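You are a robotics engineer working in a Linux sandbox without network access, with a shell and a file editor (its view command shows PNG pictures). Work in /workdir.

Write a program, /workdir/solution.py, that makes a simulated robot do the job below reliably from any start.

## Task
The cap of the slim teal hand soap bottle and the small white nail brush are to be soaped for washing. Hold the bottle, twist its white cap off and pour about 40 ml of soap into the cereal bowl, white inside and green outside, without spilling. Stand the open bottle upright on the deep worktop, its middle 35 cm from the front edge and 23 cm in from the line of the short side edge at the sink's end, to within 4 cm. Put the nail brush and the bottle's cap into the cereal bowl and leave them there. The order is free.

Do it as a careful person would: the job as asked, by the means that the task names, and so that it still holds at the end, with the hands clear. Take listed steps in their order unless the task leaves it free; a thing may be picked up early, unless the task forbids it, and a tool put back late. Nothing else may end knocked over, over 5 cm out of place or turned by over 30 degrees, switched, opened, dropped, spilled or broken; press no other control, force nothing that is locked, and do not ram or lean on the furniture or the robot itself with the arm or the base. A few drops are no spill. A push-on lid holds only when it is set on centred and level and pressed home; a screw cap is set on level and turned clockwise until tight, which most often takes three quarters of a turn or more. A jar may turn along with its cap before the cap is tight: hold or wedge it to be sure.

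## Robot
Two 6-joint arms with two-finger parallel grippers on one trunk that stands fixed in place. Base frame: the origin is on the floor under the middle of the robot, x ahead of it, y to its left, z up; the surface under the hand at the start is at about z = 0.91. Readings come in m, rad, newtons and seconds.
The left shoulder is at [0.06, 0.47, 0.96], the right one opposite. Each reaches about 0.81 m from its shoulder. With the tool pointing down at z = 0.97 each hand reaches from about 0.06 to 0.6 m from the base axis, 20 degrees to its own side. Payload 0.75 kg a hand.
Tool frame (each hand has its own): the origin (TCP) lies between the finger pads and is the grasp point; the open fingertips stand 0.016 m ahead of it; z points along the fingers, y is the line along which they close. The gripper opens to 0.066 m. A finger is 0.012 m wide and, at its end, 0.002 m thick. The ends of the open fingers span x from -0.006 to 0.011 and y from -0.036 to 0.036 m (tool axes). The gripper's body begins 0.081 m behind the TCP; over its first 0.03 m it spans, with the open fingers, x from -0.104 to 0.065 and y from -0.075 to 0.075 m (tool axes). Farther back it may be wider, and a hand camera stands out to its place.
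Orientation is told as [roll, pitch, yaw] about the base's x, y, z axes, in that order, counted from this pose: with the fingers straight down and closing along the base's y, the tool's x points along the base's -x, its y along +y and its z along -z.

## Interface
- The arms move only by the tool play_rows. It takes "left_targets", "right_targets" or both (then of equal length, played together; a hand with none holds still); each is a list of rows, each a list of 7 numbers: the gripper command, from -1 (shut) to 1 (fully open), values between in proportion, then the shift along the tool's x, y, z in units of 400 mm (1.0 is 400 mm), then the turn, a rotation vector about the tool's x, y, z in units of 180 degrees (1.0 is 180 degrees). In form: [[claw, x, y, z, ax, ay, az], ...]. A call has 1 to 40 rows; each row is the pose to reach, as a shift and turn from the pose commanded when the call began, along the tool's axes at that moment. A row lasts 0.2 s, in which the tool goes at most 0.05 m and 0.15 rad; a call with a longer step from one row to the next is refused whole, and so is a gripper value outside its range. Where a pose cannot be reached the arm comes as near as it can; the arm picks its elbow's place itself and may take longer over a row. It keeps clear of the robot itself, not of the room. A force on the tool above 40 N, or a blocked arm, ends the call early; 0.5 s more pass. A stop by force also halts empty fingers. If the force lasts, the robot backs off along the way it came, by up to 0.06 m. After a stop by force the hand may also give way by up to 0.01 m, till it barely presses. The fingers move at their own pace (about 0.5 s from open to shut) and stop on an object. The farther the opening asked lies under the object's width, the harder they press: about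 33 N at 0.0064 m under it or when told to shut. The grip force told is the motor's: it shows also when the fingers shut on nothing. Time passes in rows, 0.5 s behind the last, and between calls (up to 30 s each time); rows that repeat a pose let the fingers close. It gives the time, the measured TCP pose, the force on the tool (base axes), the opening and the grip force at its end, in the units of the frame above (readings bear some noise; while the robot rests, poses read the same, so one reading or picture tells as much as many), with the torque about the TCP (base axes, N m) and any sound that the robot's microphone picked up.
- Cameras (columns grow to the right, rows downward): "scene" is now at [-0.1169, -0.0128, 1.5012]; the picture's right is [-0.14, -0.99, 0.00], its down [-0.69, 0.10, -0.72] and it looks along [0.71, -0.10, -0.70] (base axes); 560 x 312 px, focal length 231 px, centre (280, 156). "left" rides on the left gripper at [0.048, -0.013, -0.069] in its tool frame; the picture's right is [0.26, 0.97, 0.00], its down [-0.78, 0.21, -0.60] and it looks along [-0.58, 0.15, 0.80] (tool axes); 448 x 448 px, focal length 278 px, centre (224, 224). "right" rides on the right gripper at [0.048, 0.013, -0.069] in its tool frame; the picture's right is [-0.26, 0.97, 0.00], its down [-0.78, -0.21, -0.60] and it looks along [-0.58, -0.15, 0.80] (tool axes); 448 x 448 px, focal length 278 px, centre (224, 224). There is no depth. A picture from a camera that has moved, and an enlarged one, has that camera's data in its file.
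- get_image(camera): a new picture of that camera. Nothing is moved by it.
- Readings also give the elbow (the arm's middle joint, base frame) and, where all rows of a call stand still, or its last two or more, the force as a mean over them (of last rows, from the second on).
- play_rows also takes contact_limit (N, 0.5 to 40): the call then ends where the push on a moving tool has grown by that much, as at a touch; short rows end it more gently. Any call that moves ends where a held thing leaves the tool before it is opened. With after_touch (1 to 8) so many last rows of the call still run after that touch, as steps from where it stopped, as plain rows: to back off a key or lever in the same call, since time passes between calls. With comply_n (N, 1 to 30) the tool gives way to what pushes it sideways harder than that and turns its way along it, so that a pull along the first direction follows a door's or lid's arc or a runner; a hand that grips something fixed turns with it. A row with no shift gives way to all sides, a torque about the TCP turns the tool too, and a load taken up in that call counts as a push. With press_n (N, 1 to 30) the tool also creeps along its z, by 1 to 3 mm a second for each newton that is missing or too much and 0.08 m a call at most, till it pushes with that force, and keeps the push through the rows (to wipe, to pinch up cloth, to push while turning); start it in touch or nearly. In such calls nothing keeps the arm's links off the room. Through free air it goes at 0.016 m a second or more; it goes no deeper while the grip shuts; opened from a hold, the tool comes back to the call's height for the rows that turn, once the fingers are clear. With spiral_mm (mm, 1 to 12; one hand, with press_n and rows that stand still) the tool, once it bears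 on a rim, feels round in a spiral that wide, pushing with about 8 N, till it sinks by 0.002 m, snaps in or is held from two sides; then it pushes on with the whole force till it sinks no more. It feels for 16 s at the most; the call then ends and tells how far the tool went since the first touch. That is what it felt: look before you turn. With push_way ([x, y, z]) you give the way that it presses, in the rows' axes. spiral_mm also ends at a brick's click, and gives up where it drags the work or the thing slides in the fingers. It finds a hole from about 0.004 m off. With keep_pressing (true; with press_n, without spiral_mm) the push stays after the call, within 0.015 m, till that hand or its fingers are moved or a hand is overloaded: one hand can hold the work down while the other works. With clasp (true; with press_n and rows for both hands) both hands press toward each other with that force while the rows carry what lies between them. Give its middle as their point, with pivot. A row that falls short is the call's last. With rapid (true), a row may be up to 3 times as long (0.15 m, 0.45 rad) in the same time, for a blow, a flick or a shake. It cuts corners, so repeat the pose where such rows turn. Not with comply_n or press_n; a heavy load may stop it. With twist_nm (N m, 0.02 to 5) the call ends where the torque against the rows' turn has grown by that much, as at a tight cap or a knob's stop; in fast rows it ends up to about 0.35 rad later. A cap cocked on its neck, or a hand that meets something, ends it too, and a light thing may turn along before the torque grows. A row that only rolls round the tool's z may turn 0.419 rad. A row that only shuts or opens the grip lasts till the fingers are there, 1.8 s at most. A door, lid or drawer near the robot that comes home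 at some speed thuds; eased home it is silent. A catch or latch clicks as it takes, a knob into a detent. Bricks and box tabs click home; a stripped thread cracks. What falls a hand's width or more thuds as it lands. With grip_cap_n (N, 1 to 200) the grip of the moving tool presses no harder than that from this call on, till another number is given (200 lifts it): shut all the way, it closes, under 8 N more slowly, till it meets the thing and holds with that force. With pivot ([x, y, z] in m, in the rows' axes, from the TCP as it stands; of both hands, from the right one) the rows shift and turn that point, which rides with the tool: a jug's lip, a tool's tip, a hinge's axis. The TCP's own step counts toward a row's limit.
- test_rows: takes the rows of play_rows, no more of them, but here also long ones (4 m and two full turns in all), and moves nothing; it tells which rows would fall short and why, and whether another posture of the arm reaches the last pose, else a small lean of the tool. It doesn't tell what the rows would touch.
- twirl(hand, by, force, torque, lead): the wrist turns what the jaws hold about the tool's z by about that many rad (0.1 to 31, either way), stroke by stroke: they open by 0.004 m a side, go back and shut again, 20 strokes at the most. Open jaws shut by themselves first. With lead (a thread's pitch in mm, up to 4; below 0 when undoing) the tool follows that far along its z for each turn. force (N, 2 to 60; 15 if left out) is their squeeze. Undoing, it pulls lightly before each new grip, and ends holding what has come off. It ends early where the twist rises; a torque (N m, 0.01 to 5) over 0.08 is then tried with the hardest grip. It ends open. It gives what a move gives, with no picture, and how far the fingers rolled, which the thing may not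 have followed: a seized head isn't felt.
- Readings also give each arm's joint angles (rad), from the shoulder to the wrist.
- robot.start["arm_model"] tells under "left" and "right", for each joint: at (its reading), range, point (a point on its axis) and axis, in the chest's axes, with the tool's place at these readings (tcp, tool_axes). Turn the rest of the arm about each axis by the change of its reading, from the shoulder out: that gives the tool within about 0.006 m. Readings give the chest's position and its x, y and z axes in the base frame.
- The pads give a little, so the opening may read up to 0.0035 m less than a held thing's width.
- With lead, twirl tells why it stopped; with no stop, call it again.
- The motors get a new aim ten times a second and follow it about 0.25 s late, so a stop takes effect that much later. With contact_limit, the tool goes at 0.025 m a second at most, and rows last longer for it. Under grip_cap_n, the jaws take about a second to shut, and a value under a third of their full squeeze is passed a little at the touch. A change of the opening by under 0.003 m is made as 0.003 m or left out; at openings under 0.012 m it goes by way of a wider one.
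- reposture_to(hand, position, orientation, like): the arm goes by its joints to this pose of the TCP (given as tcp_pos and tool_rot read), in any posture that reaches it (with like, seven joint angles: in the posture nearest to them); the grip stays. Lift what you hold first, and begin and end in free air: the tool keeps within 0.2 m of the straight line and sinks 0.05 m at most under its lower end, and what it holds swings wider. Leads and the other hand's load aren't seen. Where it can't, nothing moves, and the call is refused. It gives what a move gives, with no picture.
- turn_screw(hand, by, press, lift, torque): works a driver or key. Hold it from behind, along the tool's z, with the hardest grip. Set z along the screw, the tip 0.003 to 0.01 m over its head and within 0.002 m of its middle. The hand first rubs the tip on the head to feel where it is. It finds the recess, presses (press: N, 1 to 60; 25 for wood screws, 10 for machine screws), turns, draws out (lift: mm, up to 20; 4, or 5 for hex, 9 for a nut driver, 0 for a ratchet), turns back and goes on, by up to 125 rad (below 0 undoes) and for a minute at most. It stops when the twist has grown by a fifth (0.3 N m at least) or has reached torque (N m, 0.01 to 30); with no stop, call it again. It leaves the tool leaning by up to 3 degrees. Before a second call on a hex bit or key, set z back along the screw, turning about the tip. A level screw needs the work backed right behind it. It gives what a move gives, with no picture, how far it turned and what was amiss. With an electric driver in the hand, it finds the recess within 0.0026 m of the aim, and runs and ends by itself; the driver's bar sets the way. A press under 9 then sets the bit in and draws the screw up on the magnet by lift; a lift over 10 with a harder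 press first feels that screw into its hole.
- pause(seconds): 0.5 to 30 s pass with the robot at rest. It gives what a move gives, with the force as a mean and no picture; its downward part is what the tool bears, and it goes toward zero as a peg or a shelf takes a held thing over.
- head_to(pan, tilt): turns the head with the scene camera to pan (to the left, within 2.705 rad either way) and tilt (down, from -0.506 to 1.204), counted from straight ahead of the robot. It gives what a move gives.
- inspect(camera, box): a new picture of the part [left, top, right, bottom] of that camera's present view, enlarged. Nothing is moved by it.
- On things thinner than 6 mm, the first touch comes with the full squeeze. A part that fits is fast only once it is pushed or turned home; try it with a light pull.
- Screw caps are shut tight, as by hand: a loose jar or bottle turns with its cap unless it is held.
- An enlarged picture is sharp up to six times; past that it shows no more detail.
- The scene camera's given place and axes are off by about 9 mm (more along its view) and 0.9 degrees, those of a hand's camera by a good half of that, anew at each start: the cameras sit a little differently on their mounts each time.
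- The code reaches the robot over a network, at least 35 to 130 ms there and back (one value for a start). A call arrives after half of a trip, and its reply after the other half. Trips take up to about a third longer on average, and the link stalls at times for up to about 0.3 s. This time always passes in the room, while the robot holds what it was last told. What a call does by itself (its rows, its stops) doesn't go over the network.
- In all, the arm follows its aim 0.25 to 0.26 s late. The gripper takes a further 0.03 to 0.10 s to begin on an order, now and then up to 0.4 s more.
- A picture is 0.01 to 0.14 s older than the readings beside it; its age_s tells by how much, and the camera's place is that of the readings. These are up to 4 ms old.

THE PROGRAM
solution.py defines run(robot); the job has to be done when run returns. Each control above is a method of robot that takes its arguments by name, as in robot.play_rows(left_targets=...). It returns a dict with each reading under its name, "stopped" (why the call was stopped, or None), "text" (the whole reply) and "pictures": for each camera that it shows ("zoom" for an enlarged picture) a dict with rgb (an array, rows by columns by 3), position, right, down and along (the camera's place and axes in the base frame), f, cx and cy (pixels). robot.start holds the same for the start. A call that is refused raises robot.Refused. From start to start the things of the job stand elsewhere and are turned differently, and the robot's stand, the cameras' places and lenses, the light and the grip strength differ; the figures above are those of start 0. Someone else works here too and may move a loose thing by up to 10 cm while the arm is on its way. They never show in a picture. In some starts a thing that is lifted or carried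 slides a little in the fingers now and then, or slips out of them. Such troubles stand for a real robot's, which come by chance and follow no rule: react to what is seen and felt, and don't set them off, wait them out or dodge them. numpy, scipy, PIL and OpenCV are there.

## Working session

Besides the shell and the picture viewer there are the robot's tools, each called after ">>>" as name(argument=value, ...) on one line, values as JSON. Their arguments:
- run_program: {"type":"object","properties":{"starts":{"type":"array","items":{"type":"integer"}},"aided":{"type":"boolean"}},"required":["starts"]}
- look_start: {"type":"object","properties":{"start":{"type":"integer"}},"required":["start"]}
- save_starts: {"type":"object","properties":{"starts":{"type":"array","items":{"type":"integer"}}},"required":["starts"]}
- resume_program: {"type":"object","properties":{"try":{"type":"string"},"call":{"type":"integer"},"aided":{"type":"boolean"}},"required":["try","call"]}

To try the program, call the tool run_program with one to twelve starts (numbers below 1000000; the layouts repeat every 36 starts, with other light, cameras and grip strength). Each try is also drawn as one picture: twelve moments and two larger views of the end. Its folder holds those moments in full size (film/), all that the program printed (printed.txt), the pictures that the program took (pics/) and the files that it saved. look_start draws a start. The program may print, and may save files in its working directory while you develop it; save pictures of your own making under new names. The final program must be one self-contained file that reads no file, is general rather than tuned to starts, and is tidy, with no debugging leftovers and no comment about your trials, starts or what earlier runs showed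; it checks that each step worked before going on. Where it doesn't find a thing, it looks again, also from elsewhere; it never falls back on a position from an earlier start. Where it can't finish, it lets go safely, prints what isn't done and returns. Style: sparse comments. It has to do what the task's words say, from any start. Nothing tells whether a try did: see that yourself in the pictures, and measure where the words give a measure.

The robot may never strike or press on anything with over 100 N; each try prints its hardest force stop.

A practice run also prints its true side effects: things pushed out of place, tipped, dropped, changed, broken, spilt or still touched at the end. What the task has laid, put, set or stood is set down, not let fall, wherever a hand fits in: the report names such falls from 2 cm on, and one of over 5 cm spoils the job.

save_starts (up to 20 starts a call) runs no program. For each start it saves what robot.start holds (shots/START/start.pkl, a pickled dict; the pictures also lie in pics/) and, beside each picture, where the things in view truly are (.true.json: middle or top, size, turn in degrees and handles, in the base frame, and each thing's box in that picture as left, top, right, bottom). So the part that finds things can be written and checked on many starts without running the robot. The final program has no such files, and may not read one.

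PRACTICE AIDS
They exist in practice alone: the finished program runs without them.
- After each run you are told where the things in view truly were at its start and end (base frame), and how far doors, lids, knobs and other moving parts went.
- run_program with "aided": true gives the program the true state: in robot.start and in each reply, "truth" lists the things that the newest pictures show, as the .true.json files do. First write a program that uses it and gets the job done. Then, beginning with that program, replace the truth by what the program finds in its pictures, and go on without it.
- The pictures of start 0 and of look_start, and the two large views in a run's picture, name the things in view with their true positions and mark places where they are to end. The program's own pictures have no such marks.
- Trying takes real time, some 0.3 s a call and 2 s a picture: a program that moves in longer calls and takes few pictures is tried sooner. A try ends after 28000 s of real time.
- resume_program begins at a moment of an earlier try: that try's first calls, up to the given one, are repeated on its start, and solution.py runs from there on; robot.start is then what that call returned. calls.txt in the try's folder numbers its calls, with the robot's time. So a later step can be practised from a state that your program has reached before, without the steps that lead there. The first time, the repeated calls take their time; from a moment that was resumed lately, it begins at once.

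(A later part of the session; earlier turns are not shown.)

```bash
cd /workdir; grep -n -i -B4 -A4 "stop" runs/034_start72/dev.txt | cut -c1-220 | head -40; cat src/a_kin.py src/b_arm.py
```

```text
72-[191 266.5]    down 8.0 lag [1.2 0.4 2.4]
73-[192 267.6]    down -0.0 lag [ 1.7 -0.6  3.1]
74-[193 268.7]    down -8.0 lag [1.  0.3 7. ]
75-[194 269.7]    down -16.0 lag [ 2.2 -0.9 14.9]
76:[195 270.6] !! [array([ 0.92,  0.24,  1.71,  0.  ,  1.16, -2.61]), array([-0.01, -0.5 ,  1.75,  0.  ,  1.6 , -0.  ])] play_rows stopped in row 1 (left hand): the force on the tool passed its limit at 40 N (the reading
77-[195 270.6]    grip left 0.054 0.0424 lag [ 1. -4. 14.]
78-[197 272.4]    left cap [0.32, 0.145, 0.917] yaw 3.0 tilt 0 meant [0.311 0.144 0.91 ]
79-[197 272.4] > pick cap right 
80-[199 283.4]    grip right 0.054 0.054 lag [-2. -1.  1.]
"""Uncaps the hand soap, pours 40 ml into the bowl, stands the bottle and lays cap and brush in the soap.

Lengths are in metres and angles in radians, in the robot's base frame unless told otherwise.
"""
import heapq
from collections import Counter, namedtuple
from itertools import product

import cv2
import numpy as np
from scipy import ndimage
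from scipy.optimize import least_squares, minimize
from scipy.spatial.distance import cdist
from scipy.spatial.transform import Rotation

TABLE = 0.91
GOAL_FROM_CORNER = np.array([0.35, 0.23, 0.0])
DOSE_ML = 40.0

X, Y, UP = np.eye(3)
DEGREE = np.pi / 180
HANDS = ("left", "right")
OTHER = {"left": "right", "right": "left"}
SIDE = {"left": 1.0, "right": -1.0}


class Trouble(Exception):
    """A step didn't work and has to be thought over."""


# ---------------------------------------------------------------- geometry

def unit(v):
    return np.asarray(v, float) / (np.linalg.norm(v) + 1e-12)


def span(a, b):
    """Level distance between two points."""
    return float(np.hypot(a[0] - b[0], a[1] - b[1]))


def turn_vector(v):
    v = np.array(v, float)
    return cv2.Rodrigues(v)[0] if v.ndim == 1 else Rotation.from_rotvec(v).as_matrix()


def turn(axis, angle):
    return turn_vector(np.multiply.outer(angle, axis))


def rot_vector(R):
    return Rotation.from_matrix(np.array(R)).as_rotvec()


def heading(angle):
    return np.array([np.cos(angle), np.sin(angle), 0.0])


def bearing(v):
    return float(np.arctan2(v[1], v[0]))


def wrap(angle, period=2 * np.pi):
    return (angle + period / 2) % period - period / 2


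def ramp(x, low, high):
    return np.clip((x - low) / (high - low), 0, 1)


class Pose:
    """A place and axes, or an array of them."""

    def __init__(self, p, R=np.eye(3)):
        self.p, self.R = np.asarray(p, float), np.asarray(R, float)

    def __mul__(self, other):
        return Pose(self.p + (self.R @ other.p[..., None])[..., 0], self.R @ other.R)

    def __getitem__(self, k):
        return Pose(self.p[k], self.R[k])

    def inv(self):
        return Pose(-(self.p[..., None, :] @ self.R)[..., 0, :], np.swapaxes(self.R, -1, -2))

    def apply(self, points):
        points = np.asarray(points, float)
        if points.ndim == 1:
            return self.p + self.R @ points
        return points @ np.swapaxes(self.R, -1, -2) + self.p[..., None, :]

    def shifted(self, d):
        return Pose(self.p + d, self.R)

    def backed(self, d):
        return self.shifted(-d * self.R[..., 2])

    def turned(self, R, about):
        return Pose(about + R @ (self.p - about), R @ self.R)

    def yaw(self):
        return bearing(self.R[:, 0])


def standing(x, y, yaw=0.0, lift=0.0):
    x, y, yaw, lift = np.broadcast_arrays(x, y, yaw, lift)
    return Pose(np.stack([x, y, TABLE + lift], -1), turn(UP, yaw))


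def choices(*ranges):
    """Every combination of the ranges, as one array for each."""
    return np.array(list(product(*ranges))).T


def through(poses, step=0.02, angle=0.08, pivot=np.zeros(3)):
    """Even steps from the first pose through the others, with the pivot going straight."""
    places, axes = [poses[0].p[None]], [poses[0].R[None]]
    for a, b in zip(poses, poses[1:]):
        w = rot_vector(b.R @ a.R.T)
        n = int(np.ceil(max(np.linalg.norm(b.p - a.p) / step, np.linalg.norm(w) / angle, 1e-6)))
        share = np.arange(1, n + 1)[:, None] / n
        R = turn_vector(share * w) @ a.R
        places.append((1 - share) * a.apply(pivot) + share * b.apply(pivot) - R @ pivot)
        axes.append(R)
    return Pose(np.vstack(places), np.vstack(axes))


# ---------------------------------------------------------------- arm kinematics

TOOL_DOWN = np.diag([-1.0, 1.0, -1.0])
SHOULDER = {h: np.array([0.06, 0.47 * SIDE[h], 0.96]) for h in HANDS}
UPPER_ARM, FOREARM, ELBOW_OFFSET = 0.3059, 0.30, 0.1961
WRIST = np.array([0.0, 0.0, -0.1998])
JOINT_LOW = np.array([-3.054, -1.815, 0.035, -3.054, -1.833, -3.054])
JOINT_HIGH = np.array([3.054, 1.222, 3.107, 3.054, 2.199, 3.054])
FULL_OPENING = 0.066
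FINGERTIP = np.array([0.003, 0.0, 0.016])


def tool_axes(yaw, pitch):
    """Fingers pointing along yaw and pitch below level, closing level."""
    return turn(UP, yaw) @ turn(Y, pitch - np.pi / 2) @ TOOL_DOWN


def arm_points(hand, q):
    """Elbow, wrist and tool pose for six joint angles (or an array of such)."""
    s, q = -SIDE[hand], np.moveaxis(np.asarray(q, float), -1, 0)
    waist = turn(UP, s * q[0])
    elbow = SHOULDER[hand] + (waist @ turn(Y, q[1] + ELBOW_OFFSET))[..., 2] * UPPER_ARM
    fore = waist @ turn(Y, q[1] + q[2])
    wrist = elbow + fore[..., 2] * FOREARM
    R = fore @ turn(UP, s * q[3]) @ turn(Y, q[4]) @ turn(UP, s * q[5])
    return elbow, wrist, Pose(wrist - R @ WRIST, R)


def tool_at(hand, q):
    return arm_points(hand, q)[2]


def solve_arm(hand, pose, bend):
    """Joint angles for poses, with the wrist bent the way of bend's sign; beyond reach the elbow is straight."""
    s, way = -SIDE[hand], 1.0 if bend > 0 else -1.0
    w = np.moveaxis(pose.apply(WRIST) - SHOULDER[hand], -1, 0)
    d = np.linalg.norm(w, axis=0)
    yaw, lean = np.arctan2(w[1], w[0]), np.arctan2(np.hypot(w[0], w[1]), w[2])
    upper = lean - np.arccos(np.clip((UPPER_ARM ** 2 + d * d - FOREARM ** 2) / (2 * UPPER_ARM * d), -1, 1))
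    fore = lean + np.arccos(np.clip((FOREARM ** 2 + d * d - UPPER_ARM ** 2) / (2 * FOREARM * d), -1, 1))
    M = turn(Y, -fore) @ turn(UP, -yaw) @ pose.R
    return np.stack([s * yaw, upper - ELBOW_OFFSET, fore - upper + ELBOW_OFFSET,
                     s * np.arctan2(way * M[..., 1, 2], way * M[..., 0, 2]),
                     way * np.arccos(np.clip(M[..., 2, 2], -1, 1)),
                     s * np.arctan2(way * M[..., 2, 1], -way * M[..., 2, 0])], -1)


def joint_margin(q):
    """How far joint angles keep from their stops, a stretched elbow and a straight wrist."""
    stops = np.minimum(q - JOINT_LOW, JOINT_HIGH - q).min(-1)
    return np.minimum(stops, np.minimum(q[..., 2] - ELBOW_OFFSET - 0.1, np.abs(q[..., 4]) - 0.05))


def track(hand, poses, bend, margin=0.1):
    """Joint angles along an array of poses; None where the arm can't follow them smoothly."""
    q = solve_arm(hand, poses, bend)
    if joint_margin(q).min() < margin or (len(q) > 1 and np.abs(np.diff(q, axis=0)).max() > 0.45):
        return None
    return q


def joint_line(a, b, step):
    """Joint angles from a to b, easing in and out and skipping the wrist's straight position."""
    t = np.linspace(0, 1, int(np.max(np.abs(b - a) * [1, 1, 1, 0.6, 0.6, 0.6]) / step) + 3)[:, None]
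    q = a + (b - a) * (0.3 * t + 0.7 * t * t * (3 - 2 * t))
    q[1:, 4] = np.copysign(np.maximum(np.abs(q[1:, 4]), 0.18), q[1:, 4])
    return q


# ---------------------------------------------------------------- moving

JOINT_FRICTION = np.array([0.003, 0.0145, 0.0075, 0.004, 0.004, 0.004])


def joint_sag(q):
    return np.array([0, 0.012 + 0.018 * np.sin(q[1] + ELBOW_OFFSET), 0.012, 0, 0.001, 0])


class Arm:
    """One arm: where it is, where it is meant to be, and the lead that its soft joints need."""

    def __init__(self, hand, state):
        self.hand, self.state = hand, state
        self.zero = np.zeros(6)
        self.grip = 1.0
        self.way_out = []
        self.resume_from_reading()

    def resume_from_reading(self):
        self.command, self.aim = self.reading(), self.joints()
        self.lean, self.trim = np.zeros(6), np.zeros(6)
        self.in_step = False

    def reading(self):
        R = Rotation.from_euler("xyz", self.state[self.hand + "_tool_rot"]).as_matrix()
        return Pose(self.state[self.hand + "_tcp_pos"], R @ TOOL_DOWN)

    def joints(self):
        return np.delete(np.array(self.state[self.hand + "_joint angles"], float), 2) + self.zero

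    def error(self):
        """Takes poses as the motors read them to where they truly are."""
        q = self.joints()
        return tool_at(self.hand, q) * tool_at(self.hand, q - self.zero).inv()

    def pose(self):
        return self.error() * self.reading()

    def aimed(self):
        return tool_at(self.hand, self.aim)

    def width(self):
        return self.state[self.hand + "_width"]

    def opening(self):
        return (self.grip + 1) / 2 * FULL_OPENING

    def led(self, q):
        motor = q - self.zero - joint_sag(q) + JOINT_FRICTION * self.lean + self.trim
        return tool_at(self.hand, np.clip(motor, JOINT_LOW + 0.005, JOINT_HIGH - 0.005))

    def commands(self, joint_path):
        out = [self.command]
        for q in joint_path:
            self.lean = np.clip(self.lean + (q - self.aim) / 0.002, -1, 1)
            self.trim *= np.exp(-np.abs(q - self.aim) / 0.3)
            self.aim = np.array(q)
            out.append(self.led(q))
        return through(out, 0.048, 0.144)[1:]

    def rows(self, poses):
        steps = self.command.inv() * poses
        return np.column_stack([np.full(len(steps.p), self.grip), steps.p / 0.4, rot_vector(steps.R) / np.pi]).tolist()


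class Body:
    """The robot's controls, in true base coordinates."""

    def __init__(self, robot):
        self.robot = robot
        self.state = dict(robot.start)
        self.arms = {h: Arm(h, self.state) for h in HANDS}

    def call(self, control, **arguments):
        try:
            reply = getattr(self.robot, control)(**arguments)
        except self.robot.Refused as refusal:
            raise Trouble(f"{control} was refused: {refusal}") from refusal
        self.state.update(reply)
        return reply

    def check(self, hand, reply):
        why = reply["stopped"] or ("out of reach" if "out of reach" in reply["text"] else None)
        if why:
            self.arms[hand].resume_from_reading()
            raise Trouble(f"the {hand} arm stopped short ({why})")

    def play(self, hand, joint_path, restarts=3):
        """With the elbow nearly straight, friction alone can read as a force that stops the arm."""
        arm = self.arms[hand]
        poses = arm.commands(joint_path)
        for i in range(0, len(poses.p), 40):
            part = poses[i:i + 40]
            reply = self.call("play_rows", **{hand + "_targets": arm.rows(part)})
            if restarts and "force" in (reply["stopped"] or "") and arm.joints()[2] - ELBOW_OFFSET < 0.7:
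                rest = joint_path[np.argmin(np.abs(joint_path - arm.joints()).max(1)):]
                arm.resume_from_reading()
                self.reposture(hand, rest[0])
                return self.play(hand, rest, restarts - 1)
            self.check(hand, reply)
            arm.command = part[-1]

    def move(self, hand, *poses, step=0.012, angle=0.08, pivot=np.zeros(3)):
        arm = self.arms[hand]
        path = track(hand, through([arm.aimed(), *poses], step, angle, pivot), arm.aim[4], 0.0)
        if path is None:
            raise Trouble(f"the {hand} arm can't follow its path")
        self.play(hand, path[1:])

    def reposture(self, hand, q):
        """Goes joint by joint, which also brings the commanded pose in step with the robot's."""
        arm = self.arms[hand]
        arm.lean, arm.trim = ramp(q - arm.aim, -0.01, 0.01) * 2 - 1, np.zeros(6)
        pose = arm.led(q)
        reply = self.call("reposture_to", hand=hand, position=pose.p.tolist(),
                          orientation=Rotation.from_matrix(pose.R @ TOOL_DOWN).as_euler("xyz").tolist(),
                          like=np.insert(q - arm.zero, 2, 0.0).tolist())
        arm.command, arm.aim, arm.in_step = pose, np.array(q), True
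        self.check(hand, reply)

    def follow(self, hand, path):
        """Goes through postures; rows can't take the wrist through its straight position, reposture can."""
        arm = self.arms[hand]
        for part in np.split(path, np.flatnonzero(np.diff(np.sign(path[:, 4]))) + 1):
            if not arm.in_step or arm.aim[4] * part[0, 4] < 0:
                self.reposture(hand, part[0])
            self.play(hand, part)

    def settle(self, hand, tolerance=0.0015, tries=3):
        """Takes up what lag is left, joint by joint."""
        arm = self.arms[hand]
        for _ in range(tries):
            now, goal = arm.pose(), arm.aimed()
            if np.linalg.norm(goal.p - now.p) < tolerance and np.linalg.norm(rot_vector(goal.R @ now.R.T)) < 0.012:
                return
            lag = wrap(arm.aim - solve_arm(hand, now, arm.aim[4]))
            lag[np.abs(lag) < 0.0012] = 0
            arm.trim = np.clip(arm.trim + lag * np.where(lag * arm.lean > 0, 0.9, 0.5), -0.04, 0.04)
            arm.lean = np.where(lag == 0, arm.lean, np.sign(lag))
            self.play(hand, [arm.aim])

    def hold_still(self, hand):
        """Takes off the lead for friction, so that a jolt doesn't make the arm creep on."""
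        self.arms[hand].lean = np.zeros(6)
        self.play(hand, [self.arms[hand].aim])

    def set_grip(self, hand, width):
        arm = self.arms[hand]
        arm.grip = float(np.clip(2 * width / FULL_OPENING - 1, -1, 1))
        self.call("play_rows", **{hand + "_targets": [[arm.grip, 0, 0, 0, 0, 0, 0]] * 2})
        return arm.width()
```

View /workdir/runs/034_start72/film.png

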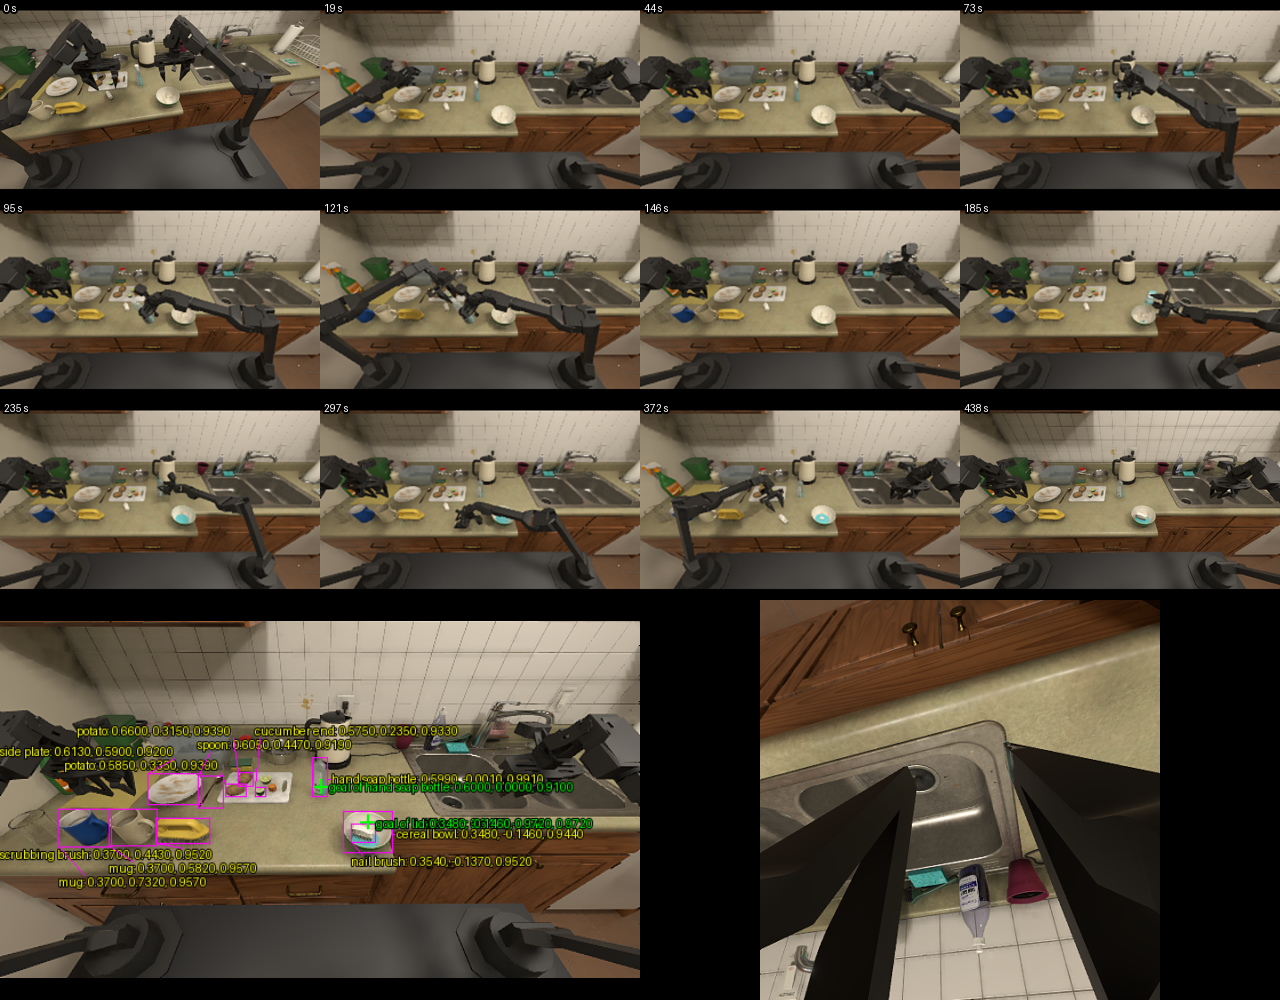

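```bash
cd /workdir; sed -n 66,90p runs/034_start72/dev.txt | cut -c1-520; grep -h -A0 " down " runs/03[134]_*/dev.txt | awk '{print $4}' | sort -n | uniq -c
```

```text
[184 259.4]    held cap off (tool axes) [ 7. -4. -0.] tilt true/own 2 2 w 0.0252
[184 259.4]    respot nail brush head no score -0.06 share 0.00 shift [-16.  -4.] err [-20.  -5.] yaw 1
[184 259.4]    spot nail brush head no score 0.29 share 0.45 shift [ 84. -86.] err [ 80. -87.] yaw 37
[189 263.5]    respot nail brush head no score -0.07 share 0.00 shift [-16.  16.] err [-20.  15.] yaw 1
[189 263.5]    spot nail brush head no score 0.43 share 0.47 shift [ 90. -92.] err [ 86. -93.] yaw 9
[190 265.5]    down 16.0 lag [1.1 0.1 3.1]
[191 266.5]    down 8.0 lag [1.2 0.4 2.4]
[192 267.6]    down -0.0 lag [ 1.7 -0.6  3.1]
[193 268.7]    down -8.0 lag [1.  0.3 7. ]
[194 269.7]    down -16.0 lag [ 2.2 -0.9 14.9]
[195 270.6] !! [array([ 0.92,  0.24,  1.71,  0.  ,  1.16, -2.61]), array([-0.01, -0.5 ,  1.75,  0.  ,  1.6 , -0.  ])] play_rows stopped in row 1 (left hand): the force on the tool passed its limit at 40 N (the readings are from after the stop); the commanded pose is now the measured one None ["left joints allow a turn about the tool's z of: [0.349, -5.585]", 'stops so far: 1, the hardest at 40 N', 'stopped in row 1 (left hand): the force on the tool passed its limit at 40 N (the readings are from after the stop); t
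[195 270.6]    grip left 0.054 0.0424 lag [ 1. -4. 14.]
[197 272.4]    left cap [0.32, 0.145, 0.917] yaw 3.0 tilt 0 meant [0.311 0.144 0.91 ]
[197 272.4] > pick cap right 
[199 283.4]    grip right 0.054 0.054 lag [-2. -1.  1.]
[208 290.6]    respot cap hand OK score 0.81 share 0.88 shift [5. 1.] err [-0. -0.] yaw 0
[214 293.5]    respot cap hand OK score 0.70 share 0.91 shift [0. 1.] err [-0.  0.] yaw 0
[219 299.3]    grip right 0.0 0.0236 lag [0. 1. 2.]
[225 315.4]    held cap off (tool axes) [-3. -0.  1.] tilt true/own 14 14 w 0.0232
[225 315.4]    rim hand True share 0.91 err [-1. -1.] yaw 0
[229 321.7]    grip right 0.036 0.036 lag [-1.  1. -1.]
[231 323.6]    left cap [0.354, -0.145, 0.925] yaw -90.0 tilt 0 meant [ 0.359 -0.147  0.917]
[231 323.6]    in soap cap hand True
[234 323.6] > sink nail brush
[235 323.6] > pick nail brush left 
      1 -32.0
      3 -24.0
     17 -16.0
     71 -8.0
     90 
     32 -0.0
     52 0.0
     24 down
     85 8.0
     85 16.0
```

```bash
cd /workdir; cat src/c_cam.py src/d_cal.py src/e_things.py
```

```text
# ---------------------------------------------------------------- pictures

ENOUGH_SEEN = 0.55


def blur(image, sigma):
    return cv2.GaussianBlur(np.asarray(image, np.float32), (0, 0), sigma)


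def sample(image, uv, border=cv2.BORDER_REPLICATE):
    uv = np.asarray(uv, np.float32)
    flat = uv.reshape(-1, 2)
    n = len(flat)
    block = np.resize(np.clip(flat, -9999, 9999), (n // 1024 + 1, 1024, 2))
    out = cv2.remap(image, block, None, cv2.INTER_LINEAR, borderMode=border)
    return out.reshape(-1, *image.shape[2:])[:n].reshape(uv.shape[:-1] + image.shape[2:])


def simplex_search(cost, start, steps, calls=400):
    start, steps = np.asarray(start, float), np.asarray(steps, float)
    corners = np.vstack([np.zeros(len(start)), np.eye(len(start))])
    fit = minimize(lambda x: cost(start + x * steps), corners[0], method="Nelder-Mead",
                   options={"initial_simplex": corners, "xatol": 0.02, "fatol": 1e9, "maxfev": calls})
    return start + fit.x * steps


class View:
    """A picture and the pose of its camera (axes: right, down, along)."""

    def __init__(self, picture):
        self.rgb = np.asarray(picture["rgb"], np.float32)
        self.f = float(picture["f"])
        self.centre = np.array([picture["cx"], picture["cy"]], float) - 0.5
        U, _, Vt = np.linalg.svd(np.array([picture["right"], picture["down"], picture["along"]], float).T)
        self.pose = Pose(picture["position"], U @ Vt)
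        self.size = np.array(self.rgb.shape[1::-1])

    def grade(self, tint, arms=()):
        """Colour classes, from 0 to 1, against the worktop's own colour. Where the arms are, lighter grey is robot."""
        c = np.log(blur(self.rgb, 0.7) + 4) - np.log(np.float32(tint) + 4)
        self.light, self.red, self.blue = c[..., 1], c[..., 0] - c[..., 1], c[..., 2] - c[..., 1]
        self.lit = ramp(self.light, -1.1, -0.7)
        self.pale = ramp(self.blue, 0.02, 0.15) * self.lit
        self.teal = ramp(-self.red, 0.09, 0.33) * self.pale
        self.cool = ramp(self.blue - self.red, 0.08, 0.5) * self.lit
        self.bare = ramp(np.abs(self.blue), 0.11, 0.05) * ramp(np.abs(self.red), 0.18, 0.1) * self.lit
        lightest = np.full(self.light.shape, -0.55, np.float32)
        for (margin, limit), (centre, radius) in product(((0.012, -0.2), (-0.006, 0.0)), arms):
            middle = np.int32(np.clip(self.project(centre), -9999, 9999)).tolist()
            cv2.circle(lightest, middle, int(max(radius + margin, 0) * self.pixels_per_metre(centre)), limit, -1)
        dark = (self.light < -1.15) | (self.light < lightest) & (self.blue > 0.05) & (np.abs(self.red) < 0.2)
        blobs = ndimage.label(cv2.morphologyEx(np.uint8(dark), cv2.MORPH_OPEN, np.ones((5, 5))))[0]
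        robot = np.isin(blobs, np.concatenate([blobs[0], blobs[-1], blobs[:, 0], blobs[:, -1]])) & (blobs > 0)
        self.clear = 1 - cv2.erode(cv2.dilate(np.float32(robot), np.ones((11, 11))), np.ones((7, 7)))
        self.hues = np.dstack([self.light / 0.6, self.red / 0.4, self.blue / 0.25])
        return self

    def project(self, points):
        c = (np.asarray(points, float) - self.pose.p) @ self.pose.R
        return self.centre + self.f * c[..., :2] / np.maximum(c[..., 2:], 1e-3)

    def rays(self, pixels):
        d = (np.asarray(pixels, float) - self.centre) / self.f
        return np.concatenate([d, np.ones_like(d[..., :1])], -1) @ self.pose.R.T

    def on_level(self, pixels, z):
        d = self.rays(pixels)
        return self.pose.p + d * (z - self.pose.p[2]) / np.minimum(d[..., 2:], -1e-3)

    def shows(self, points, margin=0):
        uv = self.project(points)
        return np.all((uv >= margin) & (uv <= self.size - 1 - margin), -1)

    def pixels_per_metre(self, point):
        return self.f / max((point - self.pose.p) @ self.pose.R[:, 2], 0.02)

    def read(self, image, points):
        return sample(image, self.project(points), cv2.BORDER_CONSTANT)

    def filled(self, image, gap):
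        """The image with its gaps closed, up to that width on the worktop."""
        size = int(gap * self.pixels_per_metre(self.on_level(self.size / 2, TABLE))) | 1
        return cv2.morphologyEx(image, cv2.MORPH_CLOSE, cv2.getStructuringElement(cv2.MORPH_ELLIPSE, (size, size)))

    def mask(self, parts):
        """The pixels that convex parts cover."""
        out = np.zeros(self.rgb.shape[:2], np.uint8)
        for part in parts:
            hull = cv2.convexHull(np.float32(np.clip(self.project(part), -2000, 2000)))
            cv2.fillConvexPoly(out, np.int32(hull * 16), 255, cv2.LINE_8, 4)
        return out

    def outline(self, parts, spacing):
        """Points on the silhouette of convex parts, as weights of their corners, and outward normals."""
        corners = np.vstack(parts)
        uv = self.project(corners)
        rows, normals, first = [], [], 0
        for part in parts:
            loop = first + cv2.convexHull(np.float32(uv[first:first + len(part)]), returnPoints=False).ravel()
            weights, normal = spread(uv, np.append(loop, loop[0]), spacing)
            rows.append(weights)
            normals.append(normal)
            first += len(part)
        rows, normals = np.vstack(rows), np.vstack(normals)
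        outer = sample(self.mask(parts), rows @ uv + 2.5 * normals) < 128
        return rows[outer], normals[outer]


def spread(uv, chain, spacing):
    step = np.diff(uv[chain], axis=0)
    length = np.linalg.norm(step, axis=1) + 1e-9
    run = np.append(0, np.cumsum(length))
    n = int(np.clip(run[-1] / spacing, 6, 200))
    at = (np.arange(n) + 0.5) * run[-1] / n
    k = np.searchsorted(run, at) - 1
    share = (at - run[k]) / length[k]
    weights = np.zeros((n, len(uv)))
    weights[np.arange(n), chain[k]] += 1 - share
    weights[np.arange(n), chain[k + 1]] += share
    return weights, np.stack([step[k, 1], -step[k, 0]], 1) / length[k, None]


def snap(view, evidence, model, start, slack, reaches, clear=None, outline=None):
    """Fits model(x), a list of convex parts, to where the evidence falls off or, if it has channels, changes.

    Returns x and the share of the outline, as far as it is in the clear, that lies on such an edge.
    """
    start, slack = np.asarray(start, float), np.asarray(slack, float)
    x, share = start.copy(), 0.0
    for reach in reaches:
        parts = model(x)
        weights, normal = (outline or view.outline)(parts, 3.0)
        uv = weights @ view.project(np.vstack(parts))
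        seen = np.all((uv > 2) & (uv < view.size - 3), 1)
        if clear is not None:
            seen &= np.minimum(sample(clear, uv + 2 * normal), sample(clear, uv - 2 * normal)) > 0.5
        if seen.sum() < 6:
            return x, 0.0
        weights, normal, uv = weights[seen], normal[seen], uv[seen]
        t = np.arange(-reach - 1.5, reach + 1.6, 0.5)
        profile = sample(evidence, uv[:, None] + t[:, None] * normal[:, None])
        fall, t = profile[:, :-6] - profile[:, 6:], t[3:-3]
        if fall.ndim == 3:
            fall = 0.6 * np.tanh(np.linalg.norm(fall, axis=2) / 0.6)
        best = np.argmax(fall * (1 - 0.4 * (t / reach) ** 2), 1)
        peak = np.maximum(fall[np.arange(len(best)), best], 0)
        near = np.maximum(fall - 0.6 * peak[:, None], 0) * (np.abs(t - t[best][:, None]) <= 2) + 1e-9
        b, strength = (near * t).sum(1) / near.sum(1), ramp(peak, 0.08, 0.35)
        A = np.stack([((weights @ view.project(np.vstack(model(x + d))) - uv) * normal).sum(1) * 100
                      for d in np.diag(slack * 0.01)], 1)
        step = np.zeros(len(x))
        for width in (reach, reach / 2, reach / 3, reach / 3):
            w = 0.3 * strength / (1 + ((b - A @ step) / max(width, 0.8)) ** 2) ** 2
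            step = np.linalg.solve(A.T @ (A * w[:, None]) + np.eye(len(x)), A.T @ (w * b) - (x - start) / slack)
        x = x + step * slack
        share = float(np.sum(strength * (np.abs(b - A @ step) < 1.5)) / max(seen.sum(), ENOUGH_SEEN * len(seen)))
    return x, share


def room_rotation(views, reach):
    """The turn, in base axes, that makes the straight lines in the views plumb, level and square."""
    normals, middles, lengths = [], [], []
    for view in views:
        grey = np.log(blur(view.rgb.mean(2), 0.6) + 12)
        grey = np.clip(128 + 220 * (grey - blur(grey, 12)), 0, 255).astype(np.uint8)
        found = cv2.createLineSegmentDetector().detect(cv2.resize(grey, None, fx=2, fy=2,
                                                                  interpolation=cv2.INTER_CUBIC))[0]
        if found is None:
            continue
        ends = (found.reshape(-1, 2, 2) - 0.5) / 2
        length = np.linalg.norm(ends[:, 0] - ends[:, 1], axis=1)
        rays = view.rays(ends[length > 12])
        normals.append(np.cross(rays[:, 0], rays[:, 1]))
        middles.append(rays.sum(1))
        lengths.append(length[length > 12])
    if not normals:
        return None
    n, m, length = np.vstack(normals), np.vstack(middles), np.concatenate(lengths)
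    n /= np.linalg.norm(n, axis=1)[:, None]
    m /= np.linalg.norm(m, axis=1)[:, None]
    noise = 0.0015 + 0.25 / length ** 1.1

    def misfit(w):
        R = turn_vector(w)
        slant = (n @ R.T) / np.sqrt(1.02 - (m @ R.T) ** 2)
        return np.abs(slant).min(1)

    def cost(w, slack):
        return -np.sum(np.sqrt(length) / (1 + (misfit(w) / (noise + slack)) ** 2))

    steps = np.linspace(-reach, reach, 7)
    starts = sorted(([a, b, c] for a in steps for b in steps for c in steps), key=lambda w: cost(w, reach / 6))
    fits = []
    for w in starts[:4]:
        for slack in (reach / 10, 0.0):
            w = simplex_search(lambda x: cost(x, slack), w, [reach / 10] * 3)
        fits.append(w)
    w = min(fits, key=lambda x: cost(x, 0.0))
    if np.sum(misfit(w) < noise) < 15 or np.abs(w).max() > 1.3 * reach:
        return None
    return turn_vector(w)


FINGER_EDGE = np.array([[-0.0087, 0.0346, -0.006], [-0.0015, 0.0327, 0.016], [0.0083, 0.0327, 0.016],
                        [0.0083, 0.0342, 0.016], [0.0122, 0.0459, -0.006]])


def fit_mount(views, tool):
    """How far a hand's camera sits from its told place, in its own axes, by the open fingers in its views."""
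    greys = [blur(v.rgb.mean(2), 0.7) for v in views]
    dark = np.mean([ramp(g / np.percentile(g, 80), 0.7, 0.2) for g in greys], 0)
    view = views[0]
    edges = [tool.apply(FINGER_EDGE), tool.apply(FINGER_EDGE[::-1] * [1, -1, 1])]

    def model(x):
        return [(view.pose * Pose(x[:3], turn_vector(x[3:])).inv() * view.pose.inv()).apply(e) for e in edges]

    def outline(parts, spacing):
        pieces = [spread(view.project(np.vstack(parts)), np.arange(5) + k, spacing) for k in (0, 5)]
        return np.vstack([p[0] for p in pieces]), np.vstack([p[1] for p in pieces])

    x, share = snap(view, dark, model, np.zeros(6), [0.005] * 6, (40, 24, 12, 6, 3, 2), outline=outline)
    return x[:3] if share > 0.6 else np.zeros(3)


def fit_joint_zeros(hand, shots):
    """Joint offsets and the camera's turn on its mount, by the room's lines in (joint readings, view) pairs."""
    shots = [(q, view.pose.R, room_rotation([view], 0.16)) for q, view in shots]

    def misfit(x):
        out = [x[:6] / [0.03, 0.01, 0.01, 0.04, 0.03, 0.06], x[6:] / 0.008]
        for q, camera, seen in shots:
            if seen is not None:
                error = tool_at(hand, q + x[:6]).R @ tool_at(hand, q).R.T
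                out.append(rot_vector(error @ camera @ turn_vector(x[6:]) @ (seen @ camera).T) / 0.004)
        return np.concatenate(out)

    x = least_squares(misfit, np.zeros(9), loss="soft_l1").x
    return x[:6], turn_vector(x[6:])


# ---------------------------------------------------------------- the things of the job

def ring(a, b, z, power=2.0, n=24):
    t = np.arange(n) * 2 * np.pi / n
    c, s = np.cos(t), np.sin(t)
    return np.stack([a * np.sign(c) * np.abs(c) ** (2 / power),
                     b * np.sign(s) * np.abs(s) ** (2 / power), np.full(n, z)], 1)


# Half width, half thickness and height of the bottle's sections.
BOTTLE_SECTIONS = [(0.0263, 0.0138, 0.0), (0.0298, 0.017, 0.008), (0.0272, 0.016, 0.05),
                   (0.0226, 0.0134, 0.1), (0.0249, 0.0138, 0.132), (0.0145, 0.0129, 0.146)]
BOTTLE_RINGS = [ring(*section, 3.0) for section in BOTTLE_SECTIONS]
BOTTLE_PARTS = [np.vstack(BOTTLE_RINGS[a:b]) for a, b in ((0, 3), (2, 4), (3, 5), (4, 6))]
BOTTLE_BALLS = [(x, 0, z, 0.016) for x in (-0.013, 0.013) for z in np.linspace(0.016, 0.128, 7)]
BOTTLE_BALLS += [(0, 0, 0.151, 0.015)]
NECK = np.vstack([ring(0.0115, 0.0115, z) for z in (0.146, 0.162)])
LIP = np.array([0.0, 0.0, 0.162])

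CAP_RADIUS, CAP_HEIGHT, CAP_SEAT = 0.0135, 0.015, Pose([0, 0, 0.15])
CAP_SHELL = np.vstack([ring(CAP_RADIUS, CAP_RADIUS, z) for z in (0, CAP_HEIGHT)])
CAP_BALLS = [(x, y, 0.0075, 0.0075) for x, y, _ in ring(0.008, 0.008, 0, n=6)]

BRUSH_BACK = np.vstack([ring(0.036, 0.014, 0.012, 8), ring(0.036, 0.014, 0.019, 8), ring(0.0297, 0.0107, 0.0347, 5)])
BRISTLES = np.vstack([ring(0.033, 0.012, z, 8) for z in (0.001, 0.012)])
BRUSH_BALLS = [(x, 0, z, 0.014) for x in (-0.024, -0.008, 0.008, 0.024) for z in (0.014, 0.024)]
FALLEN_BRUSH = np.vstack([ring(0.035, 0.011, z, 5) for z in (0.003, 0.028)])
FALLEN_BRUSH_BALLS = [(x, y, 0.014, 0.014) for x in (-0.024, -0.008, 0.008, 0.024) for y in (-0.005, 0.005)]

# Radius and height along the inside of the bowl, and the millilitres up to there.
WALL_HEIGHT = np.linspace(0.0075, 0.067, 60)
WALL_RADIUS = np.interp(WALL_HEIGHT, [0.0075, 0.0107, 0.0151, 0.0187, 0.0235, 0.0272, 0.043, 0.058, 0.067],
                        [0.03, 0.034, 0.0379, 0.0425, 0.049, 0.0522, 0.0635, 0.0705, 0.0732])
WALL_ML = 3 + 1e6 * np.append(0, np.cumsum(np.pi * WALL_RADIUS[1:] * WALL_RADIUS[:-1] * np.diff(WALL_HEIGHT)))
RIM_RADIUS, RIM_HEIGHT = WALL_RADIUS[-1], WALL_HEIGHT[-1]
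RIM = ring(RIM_RADIUS, RIM_RADIUS, RIM_HEIGHT, n=48)

# The tool's pose on a thing before the jaws shut, and the thing's pose in the tool after it.
Grasp = namedtuple("Grasp", "kind tool hold liking")


def grasps(height, pitch, yaws, skews=(0.0,), liking=0.0, beyond=0.0):
    """Grasps at a height, and so far beyond the thing's middle; skewed fingers turn it into line as they shut."""
    places = [height * UP + beyond * heading(yaw) for yaw in yaws]
    return [Grasp((height, pitch, beyond), Pose(place, tool_axes(yaw + skew, pitch)),
                  Pose(place, tool_axes(yaw, pitch)).inv(), liking - 0.6 * abs(skew))
            for yaw, place in zip(yaws, places) for skew in skews]


def low_grasps(tips, yaws, slants=(0.0, -0.25, 0.25, -0.5, 0.5, -0.7, 0.7), off_middle=0.0):
    """From above, at several slants, with the fingertips so high over the worktop."""
    return [g for slant in slants
            for g in grasps(tips + 0.016 * np.cos(slant) + 0.006 * abs(np.sin(slant)), np.pi / 2 + slant, yaws,
                            liking=-0.25 * abs(slant) - 8 * off_middle, beyond=np.sign(slant) * off_middle)]


ENDS, ALL_ROUND, SKEWS = (0.0, np.pi), np.arange(16) * np.pi / 8, (0.0, -0.13, 0.13, -0.26, 0.26)
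HALF_TURN = np.arange(12) * np.pi / 12
POURING_GRASPS = grasps(0.083, 0.25, ENDS, SKEWS) + grasps(0.087, 0.33, ENDS, SKEWS, -0.1)
BODY_GRASPS = POURING_GRASPS + [g for height, pitch in ((0.1, 0.6), (0.122, 0.3), (0.122, 0.55), (0.124, 0.85))
                                for g in grasps(height, pitch, ENDS, SKEWS, -0.15)]
LIFTING_GRASPS = BODY_GRASPS + [g for pitch in (0.35, 0.7) for g in grasps(0.158, pitch, ALL_ROUND, liking=-0.5)]


class Thing:
    """A shape for the eyes, balls for the planner, and where it is: standing free or in a hand."""
    balls, grasps, yaws, leans = [], [], [0.0], [0.0]
    opening, loose_opening, back, lift = 0.054, 0.036, 0.07, 0.04
    pose = hand = hold = held_by = held_width = sunk_at = None
    astray = fallen = False

    def __init__(self):
        self.tries = Counter()

    @property
    def middle(self):
        return np.vstack(self.parts).mean(0)

    @property
    def height(self):
        return np.vstack(self.parts)[:, 2].max()

    def parts_at(self, pose):
        return [pose.apply(part) for part in self.parts]

    def balls_at(self, pose):
        balls = np.array(self.balls, float).reshape(-1, 4)
        return pose.apply(balls[:, :3]), balls[:, 3]

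    def seen_at(self, pose):
        """Takes a new pose, keeping to the old yaw as far as the shape's symmetry allows."""
        old = self.pose.yaw() if self.pose else 0.0
        self.pose = standing(*pose.p[:2], old + (wrap(pose.yaw() - old, np.pi) if len(self.yaws) > 1 else 0.0))
        self.astray = False

    def taken(self, hand, hold, kind, width):
        self.hand, self.hold, self.held_by, self.held_width = hand, hold, kind, width
        self.tries.clear()

    def fall(self):
        self.astray = self.fallen = True

    def evidence(self, view):
        return view.pale

    def edges(self, view):
        return view.hues

    def marked(self, view, pose):
        """Whether the thing's own mark shows at that pose; None where it has none to show."""


class Bottle(Thing):
    name, balls, grasps, yaws = "bottle", BOTTLE_BALLS, LIFTING_GRASPS, HALF_TURN
    parts = BOTTLE_PARTS + [CAP_SEAT.apply(CAP_SHELL)]
    opening, back, lift, radius = FULL_OPENING, 0.085, 0.072, 0.03
    capped = True

    def lose_cap(self):
        self.capped, self.parts, self.grasps = False, BOTTLE_PARTS + [NECK], BODY_GRASPS

    def evidence(self, view):
        return view.cool if view.close else 0.7 * view.pale + 0.3 * view.cool

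    def edges(self, view):
        return view.hues if view.close else self.evidence(view)

    def marked(self, view, pose):
        """The teal soap, while there is enough of it to show round the label."""
        if self.capped:
            return view.read(view.cool, pose.apply(np.linspace(0.005, 0.1, 20)[:, None] * UP)).max() > 0.4


class Cap(Thing):
    name, parts, balls, radius = "cap", [CAP_SHELL], CAP_BALLS, 0.014
    grasps, leans, footprint = low_grasps(0.004, ALL_ROUND), (0.0, -0.3, 0.3), 0.00057


class Brush(Thing):
    name, parts, balls, radius = "nail brush", [BRUSH_BACK], BRUSH_BALLS, 0.037
    grasps = low_grasps(0.009, ENDS) + low_grasps(0.009, ENDS, (-0.45, 0.45, -0.75, 0.75), 0.017)
    yaws, footprint = HALF_TURN, 0.0018

    def fall(self):
        """On its flank it shows as a thin loop, with the bristles on either side of it."""
        super().fall()
        self.parts, self.balls = [FALLEN_BRUSH], FALLEN_BRUSH_BALLS
        self.opening, self.loose_opening = FULL_OPENING, 0.046

    def evidence(self, view):
        return view.filled(view.pale, 0.013) if self.fallen else view.pale

    def marked(self, view, pose):
        """The dark bristles under its back, unless it is seen from straight above."""
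        band = view.mask([pose.apply(BRISTLES)]) > view.mask([pose.apply(BRUSH_BACK)])
        if not self.fallen and band.sum() > (0.009 * view.pixels_per_metre(pose.p)) ** 2:
            return (view.clear * (view.light < -0.85))[band].mean() > 0.15


class Bowl(Thing):
    name, parts, radius = "bowl", [RIM], 0.076

    def edges(self, view):
        return view.pale
```

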